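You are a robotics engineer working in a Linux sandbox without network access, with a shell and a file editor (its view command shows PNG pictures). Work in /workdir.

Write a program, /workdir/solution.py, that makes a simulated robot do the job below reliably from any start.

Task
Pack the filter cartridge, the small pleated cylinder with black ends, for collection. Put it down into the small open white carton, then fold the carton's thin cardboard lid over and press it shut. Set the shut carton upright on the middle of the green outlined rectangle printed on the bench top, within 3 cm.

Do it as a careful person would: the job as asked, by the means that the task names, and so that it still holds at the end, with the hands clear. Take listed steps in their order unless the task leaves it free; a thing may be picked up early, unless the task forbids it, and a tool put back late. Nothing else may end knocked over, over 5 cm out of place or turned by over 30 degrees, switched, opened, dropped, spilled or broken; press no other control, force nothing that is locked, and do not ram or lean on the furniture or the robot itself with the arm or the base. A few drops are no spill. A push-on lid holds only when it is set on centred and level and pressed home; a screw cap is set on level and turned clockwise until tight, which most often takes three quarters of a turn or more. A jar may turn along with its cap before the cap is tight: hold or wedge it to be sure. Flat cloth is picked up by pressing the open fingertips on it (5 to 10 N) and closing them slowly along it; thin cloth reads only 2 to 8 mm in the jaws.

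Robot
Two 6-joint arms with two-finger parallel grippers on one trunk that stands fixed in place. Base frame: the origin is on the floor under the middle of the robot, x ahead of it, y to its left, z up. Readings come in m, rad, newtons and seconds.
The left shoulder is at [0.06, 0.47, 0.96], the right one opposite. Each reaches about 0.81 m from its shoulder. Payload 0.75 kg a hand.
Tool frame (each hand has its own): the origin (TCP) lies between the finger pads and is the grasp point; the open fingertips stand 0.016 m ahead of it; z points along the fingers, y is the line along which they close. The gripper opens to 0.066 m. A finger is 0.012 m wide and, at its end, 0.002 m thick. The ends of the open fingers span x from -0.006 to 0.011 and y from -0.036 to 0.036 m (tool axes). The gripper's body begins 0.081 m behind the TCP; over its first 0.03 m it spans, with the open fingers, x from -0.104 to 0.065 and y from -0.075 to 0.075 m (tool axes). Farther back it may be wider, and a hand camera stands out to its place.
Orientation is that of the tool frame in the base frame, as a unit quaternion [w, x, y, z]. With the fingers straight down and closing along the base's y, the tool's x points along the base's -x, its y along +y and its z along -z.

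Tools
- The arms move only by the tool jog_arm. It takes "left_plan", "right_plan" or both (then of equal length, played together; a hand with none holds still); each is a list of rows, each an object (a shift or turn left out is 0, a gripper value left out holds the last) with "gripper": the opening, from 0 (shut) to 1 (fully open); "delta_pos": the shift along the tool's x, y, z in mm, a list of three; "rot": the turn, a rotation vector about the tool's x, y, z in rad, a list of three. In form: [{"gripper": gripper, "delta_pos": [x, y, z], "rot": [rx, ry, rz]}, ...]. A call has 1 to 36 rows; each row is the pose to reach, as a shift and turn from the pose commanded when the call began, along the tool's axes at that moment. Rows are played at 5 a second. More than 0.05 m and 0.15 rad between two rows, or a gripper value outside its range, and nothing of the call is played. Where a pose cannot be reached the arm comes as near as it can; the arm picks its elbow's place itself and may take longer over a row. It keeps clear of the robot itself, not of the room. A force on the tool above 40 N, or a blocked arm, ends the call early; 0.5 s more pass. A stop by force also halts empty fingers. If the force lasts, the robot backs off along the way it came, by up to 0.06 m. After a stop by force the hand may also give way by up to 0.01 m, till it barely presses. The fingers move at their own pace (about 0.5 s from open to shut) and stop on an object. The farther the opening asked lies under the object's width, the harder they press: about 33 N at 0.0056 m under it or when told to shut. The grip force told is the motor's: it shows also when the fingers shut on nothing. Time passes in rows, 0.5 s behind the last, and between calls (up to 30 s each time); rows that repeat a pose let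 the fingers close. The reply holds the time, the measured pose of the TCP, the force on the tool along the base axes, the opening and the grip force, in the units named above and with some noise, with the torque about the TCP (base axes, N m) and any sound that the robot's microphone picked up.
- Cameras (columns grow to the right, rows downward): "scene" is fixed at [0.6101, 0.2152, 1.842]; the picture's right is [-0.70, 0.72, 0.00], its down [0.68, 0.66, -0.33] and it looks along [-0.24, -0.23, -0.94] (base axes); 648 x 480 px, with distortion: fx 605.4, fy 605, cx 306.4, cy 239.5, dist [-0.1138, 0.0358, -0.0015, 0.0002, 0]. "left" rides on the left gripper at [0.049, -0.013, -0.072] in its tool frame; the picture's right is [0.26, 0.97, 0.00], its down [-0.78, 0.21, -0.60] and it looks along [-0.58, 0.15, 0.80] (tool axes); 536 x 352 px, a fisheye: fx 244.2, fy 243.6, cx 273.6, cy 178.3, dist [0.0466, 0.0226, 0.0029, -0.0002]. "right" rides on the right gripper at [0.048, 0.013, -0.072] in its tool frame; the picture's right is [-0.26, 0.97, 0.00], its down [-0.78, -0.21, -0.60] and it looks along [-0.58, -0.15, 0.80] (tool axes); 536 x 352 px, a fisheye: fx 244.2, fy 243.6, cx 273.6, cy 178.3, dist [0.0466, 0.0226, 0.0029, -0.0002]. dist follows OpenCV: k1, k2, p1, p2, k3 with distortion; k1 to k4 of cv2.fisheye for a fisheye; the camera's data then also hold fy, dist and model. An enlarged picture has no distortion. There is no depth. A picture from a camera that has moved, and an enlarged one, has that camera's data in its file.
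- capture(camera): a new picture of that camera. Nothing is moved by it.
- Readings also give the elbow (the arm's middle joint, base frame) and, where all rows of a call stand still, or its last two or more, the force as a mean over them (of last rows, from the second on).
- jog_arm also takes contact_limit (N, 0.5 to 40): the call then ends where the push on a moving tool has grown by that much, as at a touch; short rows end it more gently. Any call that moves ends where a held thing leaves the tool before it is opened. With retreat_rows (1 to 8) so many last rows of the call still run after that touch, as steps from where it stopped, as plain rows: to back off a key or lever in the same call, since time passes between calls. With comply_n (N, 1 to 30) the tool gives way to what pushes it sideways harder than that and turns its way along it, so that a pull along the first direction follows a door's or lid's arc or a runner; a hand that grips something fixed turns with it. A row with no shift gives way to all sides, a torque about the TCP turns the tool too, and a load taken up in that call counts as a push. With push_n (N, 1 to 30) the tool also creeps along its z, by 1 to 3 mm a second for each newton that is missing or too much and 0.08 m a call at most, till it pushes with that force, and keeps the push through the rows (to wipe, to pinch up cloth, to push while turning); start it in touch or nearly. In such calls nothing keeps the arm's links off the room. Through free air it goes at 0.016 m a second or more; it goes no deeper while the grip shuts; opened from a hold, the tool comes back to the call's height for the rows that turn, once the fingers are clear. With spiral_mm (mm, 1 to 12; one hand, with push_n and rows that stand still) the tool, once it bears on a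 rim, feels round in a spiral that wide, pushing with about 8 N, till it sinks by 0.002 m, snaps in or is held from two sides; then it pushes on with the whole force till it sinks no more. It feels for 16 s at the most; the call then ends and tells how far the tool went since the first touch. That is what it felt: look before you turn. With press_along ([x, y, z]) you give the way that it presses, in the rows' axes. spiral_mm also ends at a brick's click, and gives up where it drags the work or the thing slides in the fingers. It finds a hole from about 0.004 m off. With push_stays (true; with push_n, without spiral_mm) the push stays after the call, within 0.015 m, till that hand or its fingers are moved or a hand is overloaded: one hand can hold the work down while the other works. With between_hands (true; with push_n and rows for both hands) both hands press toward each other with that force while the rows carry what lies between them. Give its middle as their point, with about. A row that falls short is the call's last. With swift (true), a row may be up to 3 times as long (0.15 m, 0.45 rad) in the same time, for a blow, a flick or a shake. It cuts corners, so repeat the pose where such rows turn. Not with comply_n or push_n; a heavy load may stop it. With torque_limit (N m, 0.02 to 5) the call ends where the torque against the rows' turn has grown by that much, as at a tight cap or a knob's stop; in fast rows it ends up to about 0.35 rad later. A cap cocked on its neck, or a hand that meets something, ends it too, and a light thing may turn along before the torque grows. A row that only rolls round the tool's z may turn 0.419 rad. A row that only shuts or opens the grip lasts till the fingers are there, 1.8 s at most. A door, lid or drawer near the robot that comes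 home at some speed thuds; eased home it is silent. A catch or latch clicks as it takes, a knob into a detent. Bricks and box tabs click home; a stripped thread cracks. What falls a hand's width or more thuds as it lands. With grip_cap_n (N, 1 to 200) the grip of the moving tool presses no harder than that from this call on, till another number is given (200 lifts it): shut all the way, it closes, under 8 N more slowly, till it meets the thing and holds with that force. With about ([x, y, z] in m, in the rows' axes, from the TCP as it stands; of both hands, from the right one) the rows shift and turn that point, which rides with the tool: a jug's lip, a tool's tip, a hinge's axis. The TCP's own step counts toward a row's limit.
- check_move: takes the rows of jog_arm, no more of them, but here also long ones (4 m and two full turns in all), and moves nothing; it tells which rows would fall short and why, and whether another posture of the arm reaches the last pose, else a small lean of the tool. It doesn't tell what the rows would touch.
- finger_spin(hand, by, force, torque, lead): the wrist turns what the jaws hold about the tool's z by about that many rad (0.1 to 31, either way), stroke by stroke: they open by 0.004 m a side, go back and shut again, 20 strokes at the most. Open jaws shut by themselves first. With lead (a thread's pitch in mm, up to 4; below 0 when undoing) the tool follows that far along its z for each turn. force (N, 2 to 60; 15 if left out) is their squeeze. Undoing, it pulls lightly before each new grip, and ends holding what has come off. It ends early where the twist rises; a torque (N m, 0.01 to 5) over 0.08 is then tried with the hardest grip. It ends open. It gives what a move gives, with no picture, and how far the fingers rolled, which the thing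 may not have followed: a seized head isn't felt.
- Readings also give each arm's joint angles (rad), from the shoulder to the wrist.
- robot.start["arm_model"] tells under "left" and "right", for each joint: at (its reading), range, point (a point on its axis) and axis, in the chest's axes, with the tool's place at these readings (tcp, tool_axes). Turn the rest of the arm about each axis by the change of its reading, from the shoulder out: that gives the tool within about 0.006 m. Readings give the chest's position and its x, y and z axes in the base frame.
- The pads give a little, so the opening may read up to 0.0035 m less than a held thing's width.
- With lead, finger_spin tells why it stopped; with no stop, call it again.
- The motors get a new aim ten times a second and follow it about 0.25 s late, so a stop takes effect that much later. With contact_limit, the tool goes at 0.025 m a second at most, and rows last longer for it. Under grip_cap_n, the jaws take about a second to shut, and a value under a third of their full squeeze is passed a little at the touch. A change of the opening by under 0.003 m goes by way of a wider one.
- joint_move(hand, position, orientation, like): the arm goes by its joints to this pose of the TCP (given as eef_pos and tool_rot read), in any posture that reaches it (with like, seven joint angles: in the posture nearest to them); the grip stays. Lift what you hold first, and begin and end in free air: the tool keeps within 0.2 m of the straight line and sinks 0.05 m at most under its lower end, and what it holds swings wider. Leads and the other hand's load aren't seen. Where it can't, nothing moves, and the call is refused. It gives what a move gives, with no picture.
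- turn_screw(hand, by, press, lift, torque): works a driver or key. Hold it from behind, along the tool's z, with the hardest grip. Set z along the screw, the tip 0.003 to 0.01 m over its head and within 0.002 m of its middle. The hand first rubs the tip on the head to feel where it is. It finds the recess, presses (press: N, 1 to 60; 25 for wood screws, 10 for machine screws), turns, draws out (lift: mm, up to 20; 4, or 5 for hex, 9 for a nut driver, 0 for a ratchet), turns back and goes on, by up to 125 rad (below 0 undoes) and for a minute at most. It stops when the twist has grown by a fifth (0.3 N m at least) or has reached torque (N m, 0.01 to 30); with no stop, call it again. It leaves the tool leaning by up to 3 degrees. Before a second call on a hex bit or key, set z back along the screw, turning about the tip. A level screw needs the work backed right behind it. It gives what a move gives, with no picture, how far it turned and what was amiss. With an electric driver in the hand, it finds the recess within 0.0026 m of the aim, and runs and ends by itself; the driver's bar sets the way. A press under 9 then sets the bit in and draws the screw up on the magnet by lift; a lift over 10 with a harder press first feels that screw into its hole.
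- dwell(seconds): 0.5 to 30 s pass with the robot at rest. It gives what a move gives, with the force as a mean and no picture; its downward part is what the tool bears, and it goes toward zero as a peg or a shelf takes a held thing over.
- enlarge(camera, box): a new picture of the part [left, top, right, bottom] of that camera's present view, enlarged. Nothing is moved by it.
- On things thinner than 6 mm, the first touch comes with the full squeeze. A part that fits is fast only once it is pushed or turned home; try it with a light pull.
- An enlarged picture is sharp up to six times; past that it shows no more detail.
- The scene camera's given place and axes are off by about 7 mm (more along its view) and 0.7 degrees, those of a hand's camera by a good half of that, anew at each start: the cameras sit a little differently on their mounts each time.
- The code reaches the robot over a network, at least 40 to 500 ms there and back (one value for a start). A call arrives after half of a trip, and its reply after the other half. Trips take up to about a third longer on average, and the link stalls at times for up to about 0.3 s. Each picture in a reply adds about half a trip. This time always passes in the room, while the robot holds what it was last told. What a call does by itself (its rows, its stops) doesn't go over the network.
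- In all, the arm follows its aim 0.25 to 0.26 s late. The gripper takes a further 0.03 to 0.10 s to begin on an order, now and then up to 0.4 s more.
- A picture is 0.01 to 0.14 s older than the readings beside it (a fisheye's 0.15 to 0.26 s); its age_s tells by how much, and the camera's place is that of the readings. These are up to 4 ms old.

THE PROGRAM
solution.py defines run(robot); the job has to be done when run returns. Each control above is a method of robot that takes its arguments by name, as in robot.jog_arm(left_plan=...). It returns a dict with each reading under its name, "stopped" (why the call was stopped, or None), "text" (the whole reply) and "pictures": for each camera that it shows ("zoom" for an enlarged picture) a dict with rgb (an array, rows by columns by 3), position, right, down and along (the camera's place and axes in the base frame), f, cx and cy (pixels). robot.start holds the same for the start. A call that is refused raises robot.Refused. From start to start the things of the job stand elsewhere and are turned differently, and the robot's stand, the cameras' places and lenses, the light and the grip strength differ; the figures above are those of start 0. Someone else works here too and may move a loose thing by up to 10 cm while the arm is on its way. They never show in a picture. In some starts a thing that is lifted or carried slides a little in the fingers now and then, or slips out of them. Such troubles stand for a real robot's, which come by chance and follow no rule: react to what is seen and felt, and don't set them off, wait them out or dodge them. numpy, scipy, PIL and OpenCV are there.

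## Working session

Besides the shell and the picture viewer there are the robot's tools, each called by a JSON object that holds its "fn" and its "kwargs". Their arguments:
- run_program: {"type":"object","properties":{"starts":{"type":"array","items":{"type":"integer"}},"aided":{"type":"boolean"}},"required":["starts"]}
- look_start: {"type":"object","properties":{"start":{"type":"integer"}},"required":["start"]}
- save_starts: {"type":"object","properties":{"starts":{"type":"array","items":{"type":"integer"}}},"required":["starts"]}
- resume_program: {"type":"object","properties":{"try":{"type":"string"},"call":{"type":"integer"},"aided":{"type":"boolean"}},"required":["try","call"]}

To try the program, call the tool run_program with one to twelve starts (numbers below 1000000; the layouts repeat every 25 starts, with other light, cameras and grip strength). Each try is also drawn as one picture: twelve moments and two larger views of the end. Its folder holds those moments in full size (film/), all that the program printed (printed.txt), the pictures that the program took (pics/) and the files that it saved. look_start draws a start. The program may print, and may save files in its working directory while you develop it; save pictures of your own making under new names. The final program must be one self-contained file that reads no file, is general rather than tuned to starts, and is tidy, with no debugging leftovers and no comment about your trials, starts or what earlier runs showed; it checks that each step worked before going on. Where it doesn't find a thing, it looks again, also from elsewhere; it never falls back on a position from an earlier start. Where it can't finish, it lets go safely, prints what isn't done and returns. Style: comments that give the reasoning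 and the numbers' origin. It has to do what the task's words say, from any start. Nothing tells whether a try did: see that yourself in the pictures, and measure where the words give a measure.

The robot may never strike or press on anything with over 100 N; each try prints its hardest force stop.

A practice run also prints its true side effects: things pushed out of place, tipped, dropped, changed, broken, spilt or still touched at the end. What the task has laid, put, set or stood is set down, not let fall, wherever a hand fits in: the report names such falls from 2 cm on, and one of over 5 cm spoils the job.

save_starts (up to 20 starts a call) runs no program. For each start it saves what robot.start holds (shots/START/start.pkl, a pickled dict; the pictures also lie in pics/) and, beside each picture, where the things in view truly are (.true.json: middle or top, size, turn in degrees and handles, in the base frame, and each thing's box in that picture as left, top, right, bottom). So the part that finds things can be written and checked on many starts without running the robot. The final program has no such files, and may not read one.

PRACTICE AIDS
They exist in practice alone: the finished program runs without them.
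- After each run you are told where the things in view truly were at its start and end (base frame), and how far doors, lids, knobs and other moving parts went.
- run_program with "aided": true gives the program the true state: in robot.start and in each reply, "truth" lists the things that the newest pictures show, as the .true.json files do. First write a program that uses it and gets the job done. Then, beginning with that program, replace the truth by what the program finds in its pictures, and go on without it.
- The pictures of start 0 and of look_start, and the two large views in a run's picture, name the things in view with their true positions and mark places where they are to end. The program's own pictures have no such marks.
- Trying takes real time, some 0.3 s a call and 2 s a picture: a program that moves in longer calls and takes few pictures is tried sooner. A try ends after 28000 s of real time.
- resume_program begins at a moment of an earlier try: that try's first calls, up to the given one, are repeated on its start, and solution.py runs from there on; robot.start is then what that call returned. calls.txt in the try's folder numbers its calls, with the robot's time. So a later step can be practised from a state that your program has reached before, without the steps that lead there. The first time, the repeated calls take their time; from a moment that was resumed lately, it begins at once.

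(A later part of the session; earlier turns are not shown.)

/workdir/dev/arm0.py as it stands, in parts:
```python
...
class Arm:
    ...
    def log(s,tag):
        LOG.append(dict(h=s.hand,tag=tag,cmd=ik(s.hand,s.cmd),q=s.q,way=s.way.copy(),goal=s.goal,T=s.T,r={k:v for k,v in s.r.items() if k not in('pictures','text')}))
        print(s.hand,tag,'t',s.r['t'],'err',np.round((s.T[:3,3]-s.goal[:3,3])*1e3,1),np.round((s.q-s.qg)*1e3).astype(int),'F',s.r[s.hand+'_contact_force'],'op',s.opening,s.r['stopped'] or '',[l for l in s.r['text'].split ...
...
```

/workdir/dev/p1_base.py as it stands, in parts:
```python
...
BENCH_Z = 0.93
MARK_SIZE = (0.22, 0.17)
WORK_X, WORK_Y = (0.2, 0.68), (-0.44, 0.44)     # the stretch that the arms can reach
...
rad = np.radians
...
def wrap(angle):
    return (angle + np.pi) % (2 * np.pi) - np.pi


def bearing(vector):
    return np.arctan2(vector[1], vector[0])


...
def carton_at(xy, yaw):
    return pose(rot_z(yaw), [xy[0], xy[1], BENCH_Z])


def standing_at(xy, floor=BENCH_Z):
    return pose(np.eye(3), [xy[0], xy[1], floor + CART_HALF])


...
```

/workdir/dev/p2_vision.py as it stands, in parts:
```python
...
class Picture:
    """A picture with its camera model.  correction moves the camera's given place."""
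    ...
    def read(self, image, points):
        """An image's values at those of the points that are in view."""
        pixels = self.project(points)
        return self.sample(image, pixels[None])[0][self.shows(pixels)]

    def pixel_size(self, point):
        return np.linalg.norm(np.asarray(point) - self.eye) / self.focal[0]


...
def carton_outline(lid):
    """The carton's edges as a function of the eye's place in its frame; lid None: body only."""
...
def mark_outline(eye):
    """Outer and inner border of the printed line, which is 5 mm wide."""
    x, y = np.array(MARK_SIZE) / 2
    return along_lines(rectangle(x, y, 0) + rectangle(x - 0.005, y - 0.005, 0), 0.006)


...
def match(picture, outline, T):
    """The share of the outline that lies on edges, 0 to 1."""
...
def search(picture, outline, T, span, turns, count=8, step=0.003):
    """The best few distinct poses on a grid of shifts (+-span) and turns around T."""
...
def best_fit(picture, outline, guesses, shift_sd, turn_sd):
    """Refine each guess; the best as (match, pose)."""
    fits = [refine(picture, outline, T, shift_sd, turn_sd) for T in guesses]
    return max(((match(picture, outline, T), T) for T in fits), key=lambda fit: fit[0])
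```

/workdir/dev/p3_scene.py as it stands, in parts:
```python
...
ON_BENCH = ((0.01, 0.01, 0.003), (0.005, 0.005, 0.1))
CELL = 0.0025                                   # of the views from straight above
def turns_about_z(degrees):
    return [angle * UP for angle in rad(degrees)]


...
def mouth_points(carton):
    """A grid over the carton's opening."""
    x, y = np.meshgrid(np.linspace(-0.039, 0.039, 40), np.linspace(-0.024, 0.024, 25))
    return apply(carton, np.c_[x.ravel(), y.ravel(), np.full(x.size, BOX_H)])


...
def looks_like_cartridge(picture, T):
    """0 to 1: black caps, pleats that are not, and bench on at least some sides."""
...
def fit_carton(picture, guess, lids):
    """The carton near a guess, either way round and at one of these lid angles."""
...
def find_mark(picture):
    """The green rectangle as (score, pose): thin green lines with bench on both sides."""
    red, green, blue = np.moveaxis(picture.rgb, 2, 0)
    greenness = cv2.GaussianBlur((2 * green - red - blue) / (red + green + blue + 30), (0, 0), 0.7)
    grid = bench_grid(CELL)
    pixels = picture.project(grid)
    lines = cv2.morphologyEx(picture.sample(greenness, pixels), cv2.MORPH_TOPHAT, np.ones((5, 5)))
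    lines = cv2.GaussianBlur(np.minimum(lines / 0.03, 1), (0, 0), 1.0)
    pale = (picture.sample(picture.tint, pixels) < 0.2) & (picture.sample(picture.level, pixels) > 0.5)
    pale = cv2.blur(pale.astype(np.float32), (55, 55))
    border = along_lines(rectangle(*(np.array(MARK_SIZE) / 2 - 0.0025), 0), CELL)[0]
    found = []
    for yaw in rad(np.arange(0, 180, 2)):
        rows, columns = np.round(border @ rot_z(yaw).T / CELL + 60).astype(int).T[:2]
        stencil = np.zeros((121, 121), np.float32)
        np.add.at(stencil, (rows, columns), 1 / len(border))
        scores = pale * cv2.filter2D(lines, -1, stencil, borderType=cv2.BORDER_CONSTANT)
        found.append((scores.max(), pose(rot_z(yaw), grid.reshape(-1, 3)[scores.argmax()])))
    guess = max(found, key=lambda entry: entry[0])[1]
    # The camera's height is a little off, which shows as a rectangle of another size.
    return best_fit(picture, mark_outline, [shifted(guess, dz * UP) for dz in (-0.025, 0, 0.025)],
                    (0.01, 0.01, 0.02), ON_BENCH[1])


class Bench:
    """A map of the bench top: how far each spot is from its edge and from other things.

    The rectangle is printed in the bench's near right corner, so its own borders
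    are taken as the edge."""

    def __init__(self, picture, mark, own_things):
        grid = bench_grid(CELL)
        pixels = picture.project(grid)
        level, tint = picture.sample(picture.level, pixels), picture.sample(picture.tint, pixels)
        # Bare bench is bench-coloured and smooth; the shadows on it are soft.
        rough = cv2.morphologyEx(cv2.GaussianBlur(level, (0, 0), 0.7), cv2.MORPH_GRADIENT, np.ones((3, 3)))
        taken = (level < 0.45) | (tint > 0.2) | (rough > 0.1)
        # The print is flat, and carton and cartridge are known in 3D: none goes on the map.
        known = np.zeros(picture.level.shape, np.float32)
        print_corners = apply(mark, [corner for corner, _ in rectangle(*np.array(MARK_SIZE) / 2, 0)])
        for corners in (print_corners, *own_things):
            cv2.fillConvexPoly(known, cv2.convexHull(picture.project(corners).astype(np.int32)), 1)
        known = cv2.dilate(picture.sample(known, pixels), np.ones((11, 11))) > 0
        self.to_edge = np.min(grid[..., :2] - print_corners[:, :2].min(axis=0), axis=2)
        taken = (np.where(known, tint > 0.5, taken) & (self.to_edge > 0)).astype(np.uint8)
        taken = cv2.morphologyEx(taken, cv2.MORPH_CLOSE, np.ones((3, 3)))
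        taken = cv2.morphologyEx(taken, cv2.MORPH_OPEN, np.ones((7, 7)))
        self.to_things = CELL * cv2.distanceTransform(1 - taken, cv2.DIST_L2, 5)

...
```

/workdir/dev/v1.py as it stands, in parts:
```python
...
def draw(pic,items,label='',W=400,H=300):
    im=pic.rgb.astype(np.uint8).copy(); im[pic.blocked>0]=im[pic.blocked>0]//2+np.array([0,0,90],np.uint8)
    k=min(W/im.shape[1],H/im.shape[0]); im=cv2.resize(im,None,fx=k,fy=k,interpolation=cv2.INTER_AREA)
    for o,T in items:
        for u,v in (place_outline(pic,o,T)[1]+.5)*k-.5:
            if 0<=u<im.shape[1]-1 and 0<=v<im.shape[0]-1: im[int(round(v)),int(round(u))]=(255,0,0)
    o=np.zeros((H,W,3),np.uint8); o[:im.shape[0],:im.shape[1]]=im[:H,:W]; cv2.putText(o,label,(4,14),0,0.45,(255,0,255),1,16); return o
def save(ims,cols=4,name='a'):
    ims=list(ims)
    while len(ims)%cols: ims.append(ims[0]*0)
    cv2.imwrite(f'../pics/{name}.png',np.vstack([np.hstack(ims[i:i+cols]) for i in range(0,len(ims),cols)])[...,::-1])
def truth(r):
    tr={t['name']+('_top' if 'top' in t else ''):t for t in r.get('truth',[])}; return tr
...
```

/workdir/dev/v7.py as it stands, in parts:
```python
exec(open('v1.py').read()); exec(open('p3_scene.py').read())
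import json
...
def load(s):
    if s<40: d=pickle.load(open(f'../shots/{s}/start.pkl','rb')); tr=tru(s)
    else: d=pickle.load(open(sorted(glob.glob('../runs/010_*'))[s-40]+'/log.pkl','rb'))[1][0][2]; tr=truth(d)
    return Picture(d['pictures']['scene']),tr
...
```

View /workdir/pics/a.png

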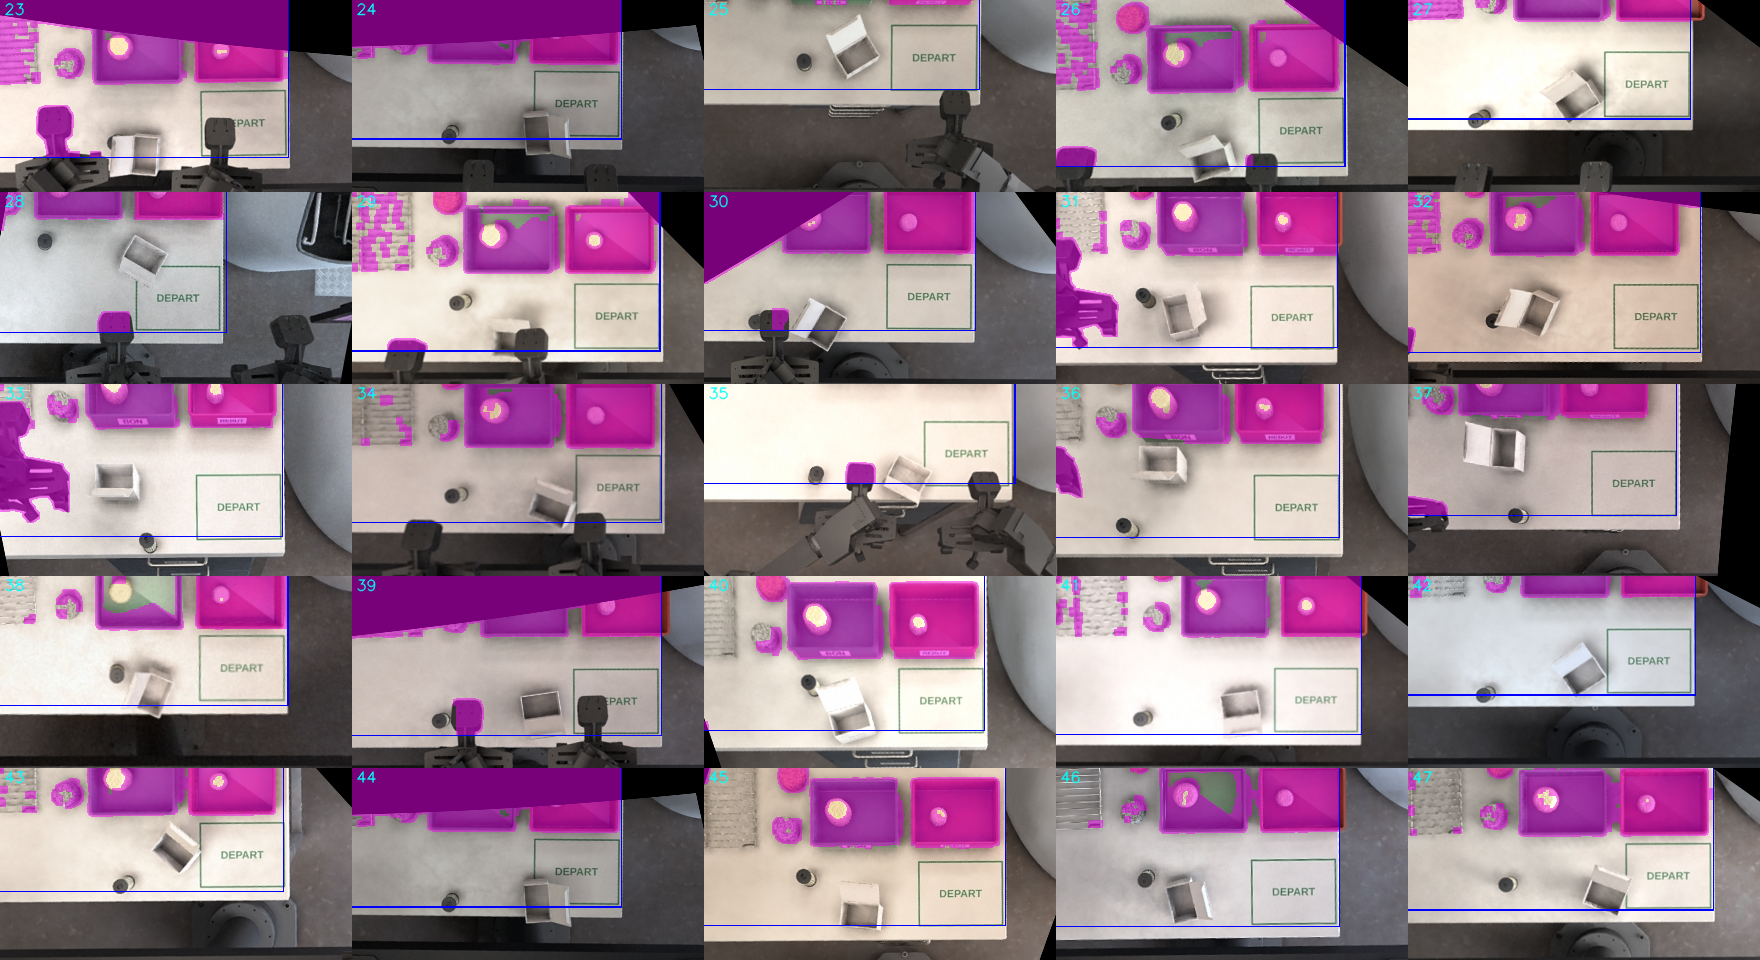

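```bash
cd /workdir/dev; python - <<'E'
s=open('p3_scene.py').read()
i=s.index("    # The camera's height is a little off"); j=s.index("class Bench")
s=s[:i]+"    return best_fit(picture, mark_outline, [guess], *ON_BENCH)\n\n\n"+s[j:]
s=s.replace("/ 2 - 0.0025), 0), CELL)","/ 2 - 0.002), 0), CELL)")
s=s.replace("(rough > 0.1)","(rough > 0.065)").replace("cv2.MORPH_CLOSE, np.ones((3, 3))","cv2.MORPH_CLOSE, np.ones((4, 4))").replace("np.ones((11, 11))","np.ones((13, 13))").replace("np.ones((4, 4))","np.ones((5, 5))").replace("cv2.MORPH_OPEN, np.ones((7, 7))","cv2.MORPH_OPEN, np.ones((9, 9))")
open('p3_scene.py','w').write(s)
E
sed -i 's/^MARK_SIZE = (0.22, 0.17)/MARK_SIZE = (0.213, 0.164)                      # outer border of the printed line/' p1_base.py
sed -i 's/which is 5 mm wide/which is 4 mm wide/; s/rectangle(x - 0.005, y - 0.005, 0)/rectangle(x - 0.004, y - 0.004, 0)/' p2_vision.py
python v7.py; cp ../pics/a.png ../pics/b.png
cat > v8.py <<'E'
exec(open('v1.py').read()); exec(open('p3_scene.py').read())
LIDS=[rad(a) for a in range(0,151,10)]
ims=[]
for run in sorted(glob.glob('../runs/00[789]_*')+glob.glob('../runs/010_*')):
    L,P=pickle.load(open(run+'/log.pkl','rb'))[:2]
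    for tag,cam,r in P:
        if cam!='scene' or 'zoom' not in r['pictures']: continue
        tr=truth(r); p=Picture(r['pictures']['zoom']); out=run[8:]+' '+tag; items=[]
        if 'small white carton' in tr and tag!='cart':
            b=tr['small white carton']; C=carton_at(b['centre'],rad(b['yaw']))
            C=max(search(p,carton_outline(None),C,(.024,.024,0),turns_about_z([0]),count=4),key=lambda T:match(p,carton_outline(None),T))
            m,C,lid=fit_carton(p,C,LIDS); items.append((carton_outline(lid),C))
            pts=mouth_points(C); lv=p.read(cv2.GaussianBlur(p.level,(0,0),0.002/p.pixel_size(C[:3,3])),pts); tn=p.read(p.tint,pts)
            out+=' m %.2f lid %d(%s) dyaw %.0f lv %s tint %.2f'%(m,np.degrees(lid)+.5,tr.get('small white carton lid',{}).get('now'),np.degrees(wrap(bearing(C[:3,0])-rad(b['yaw']))),np.percentile(lv,[4,50]).round(2).tolist(),np.percentile(tn,90))
        if 'filter cartridge' in tr and tag=='cart':
            T=standing_at(tr['filter cartridge']['centre']); m,T=best_fit(p,cartridge_outline,search(p,cartridge_outline,T,(.024,.024,0),turns_about_z([0]),count=4,step=0.002),*ON_BENCH)
            out+=' cart %.2f %.2f'%(m,looks_like_cartridge(p,T)); items.append((cartridge_outline,T))
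        print(out); ims.append(draw(p,items,run[8:11]+run[-2:]+tag,280,208))
save(ims,6)
E
python v8.py
```

```text
0: 0.80 [-1 -2 -2] | 1: 0.79 [ 1 11  0] | 2: 0.75 [ 1  1 -3] | 3: 0.51 [ 14 -10  -2] | 4: 0.48 [-1 13  0] | 5: 0.76 [12  4  1] | 6: 0.68 [ 4 10  0] | 7: 0.77 [1 7 2] | 8: 0.80 [-5 -1  3] | 9: 0.66 [-6  2  0] | 10: 0.72 [-1 18 -2] | 11: 0.77 [1 4 2] | 12: 0.79 [-6  5  3] | 13: 0.80 [-16   3   6] | 14: 0.62 [ 3  4 -3] | 15: 0.70 [6 1 0] | 16: 0.70 [ -1 -14   4] | 17: 0.82 [-1  8 -2] | 18: 0.52 [ -5 -10   1] | 19: 0.75 [ 9 -7 -1] | 20: 0.73 [-4 -2  0] | 21: 0.69 [ 8  9 -1] | 22: 0.56 [12 -7  1] | 23: 0.74 [ 6 -5  2] | 24: 0.65 [ 4 -8  2] | 25: 0.77 [ 19 -20   2] | 26: 0.68 [-13 -10   2] | 27: 0.76 [3 6 1] | 28: 0.67 [-2  8 -2] | 29: 0.78 [ 3 -9  1] | 30: 0.79 [ 2 -9  0] | 31: 0.72 [ 1 12 -2] | 32: 0.77 [  2 -16   0] | 33: 0.79 [6 7 1] | 34: 0.64 [  4 -12   0] | 35: 0.58 [-10  -1  -1] | 36: 0.78 [4 2 1] | 37: 0.80 [ 15 -11   1] | 38: 0.71 [-18   2   0] | 39: 0.74 [ 0 -6  1] | 40: 0.79 [ 1 11  0] | 41: 0.67 [3 0 1] | 42: 0.75 [ 1  1 -3] | 43: 0.73 [-4 -2  0] | 44: 0.65 [ 4 -8  1] | 45: 0.78 [ 0 12 -2] | 46: 0.77 [ 4 10  0] | 47: 0.70 [-7  2  0]
007_start17 over m 0.20 lid 10(130.0) dyaw -1 lv [0.13, 0.27] tint 0.10
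007_start17 filled m 0.43 lid 130(130.0) dyaw -1 lv [0.17, 0.32] tint 0.09
007_start17 behind m 0.58 lid 150(149.7) dyaw -1 lv [0.21, 0.36] tint 0.10
007_start17 f110 m 0.49 lid 150(149.7) dyaw -1 lv [0.21, 0.36] tint 0.10
007_start17 f70 m 0.44 lid 150(150.0) dyaw 180 lv [0.22, 0.38] tint 0.08
007_start17 f30 m 0.48 lid 150(149.6) dyaw 0 lv [0.25, 0.41] tint 0.08
007_start17 spring m 0.64 lid 150(149.6) dyaw -0 lv [0.25, 0.4] tint 0.07
007_start17 f10 m 0.53 lid 150(149.6) dyaw 0 lv [0.25, 0.41] tint 0.08
007_start17 f0 m 0.52 lid 150(149.6) dyaw -0 lv [0.25, 0.41] tint 0.08
007_start17 p m 0.52 lid 150(149.6) dyaw -0 lv [0.25, 0.41] tint 0.08
007_start17 p m 0.52 lid 150(149.6) dyaw -0 lv [0.25, 0.41] tint 0.08
007_start17 p m 0.54 lid 150(149.6) dyaw -0 lv [0.25, 0.4] tint 0.08
007_start17 lifted m 0.56 lid 150(150.0) dyaw -0 lv [0.27, 0.39] tint 0.05
008_start17 filled m 0.41 lid 130(130.0) dyaw -1 lv [0.17, 0.31] tint 0.07
008_start17 behind m 0.41 lid 130(130.0) dyaw -1 lv [0.16, 0.32] tint 0.07
008_start17 f110 m 0.32 lid 120(128.5) dyaw -1 lv [0.17, 0.33] tint 0.09
008_start17 f70 m 0.33 lid 150(128.4) dyaw 179 lv [0.19, 0.35] tint 0.08
008_start17 f30 m 0.44 lid 150(132.1) dyaw 179 lv [0.24, 0.38] tint 0.07
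008_start17 spring m 0.62 lid 130(132.1) dyaw -1 lv [0.23, 0.35] tint 0.08
008_start17 f10 m 0.42 lid 140(132.1) dyaw 179 lv [0.26, 0.39] tint 0.07
008_start17 f0 m 0.43 lid 150(132.1) dyaw 179 lv [0.26, 0.39] tint 0.07
008_start17 p m 0.43 lid 150(132.1) dyaw 179 lv [0.26, 0.39] tint 0.07
008_start17 p m 0.43 lid 150(132.1) dyaw 179 lv [0.26, 0.39] tint 0.07
008_start17 p m 0.42 lid 140(132.1) dyaw 179 lv [0.26, 0.39] tint 0.07
008_start17 lifted m 0.52 lid 120(127.7) dyaw 180 lv [0.28, 0.39] tint 0.07
009_start18 h m 0.64 lid 130(130.0) dyaw -0 lv [0.37, 0.69] tint 0.06
009_start18 moved m 0.65 lid 130(130.0) dyaw -0 lv [0.37, 0.68] tint 0.06
009_start18 behind m 0.64 lid 130(130.1) dyaw -0 lv [0.39, 0.7] tint 0.06
009_start18 f110 m 0.71 lid 10(114.3) dyaw -0 lv [0.38, 0.65] tint 0.06
009_start18 f70 m 0.60 lid 0(70.2) dyaw -0 lv [0.31, 0.5] tint 0.06
009_start18 f30 m 0.34 lid 20(26.4) dyaw -6 lv [0.28, 0.41] tint 0.03
009_start18 spring m 0.66 lid 0(25.6) dyaw 179 lv [0.9, 0.98] tint 0.01
009_start18 f10 m 0.34 lid 20(0.1) dyaw -19 lv [0.29, 0.41] tint 0.03
009_start18 f0 m 0.39 lid 20(-0.0) dyaw -20 lv [0.29, 0.4] tint 0.03
009_start18 lifted m 0.33 lid 0(-0.0) dyaw 162 lv [0.36, 0.43] tint 0.02
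009_start18 home m 0.79 lid 0(-0.0) dyaw -1 lv [1.0, 1.02] tint 0.01
009_start18 over m 0.65 lid 0(-0.0) dyaw 0 lv [0.99, 1.01] tint 0.01
009_start18 end m 0.71 lid 0(-0.0) dyaw -180 lv [1.04, 1.05] tint 0.02
010_start1 carton m 0.67 lid 130(130.0) dyaw 0 lv [0.32, 0.61] tint 0.03
010_start1 cart cart 0.53 1.00
010_start14 carton m 0.66 lid 130(130.0) dyaw 0 lv [0.3, 0.61] tint 0.06
010_start14 cart cart 0.72 1.00
010_start2 carton m 0.70 lid 130(130.0) dyaw 0 lv [0.26, 0.63] tint 0.04
010_start2 cart cart 0.73 1.00
010_start20 carton m 0.67 lid 130(130.0) dyaw 1 lv [0.22, 0.44] tint 0.05
010_start20 cart cart 0.62 1.00
010_start24 carton m 0.76 lid 130(130.0) dyaw -1 lv [0.38, 0.56] tint 0.05
010_start24 cart cart 0.62 1.00
010_start4 carton m 0.64 lid 130(130.0) dyaw 1 lv [0.34, 0.6] tint 0.04
010_start4 cart cart 0.65 1.00
010_start6 carton m 0.67 lid 130(130.0) dyaw 1 lv [0.27, 0.44] tint 0.07
010_start6 cart cart 0.70 1.00
010_start9 carton m 0.70 lid 130(130.0) dyaw 1 lv [0.23, 0.45] tint 0.05
010_start9 cart cart 0.71 1.00
```

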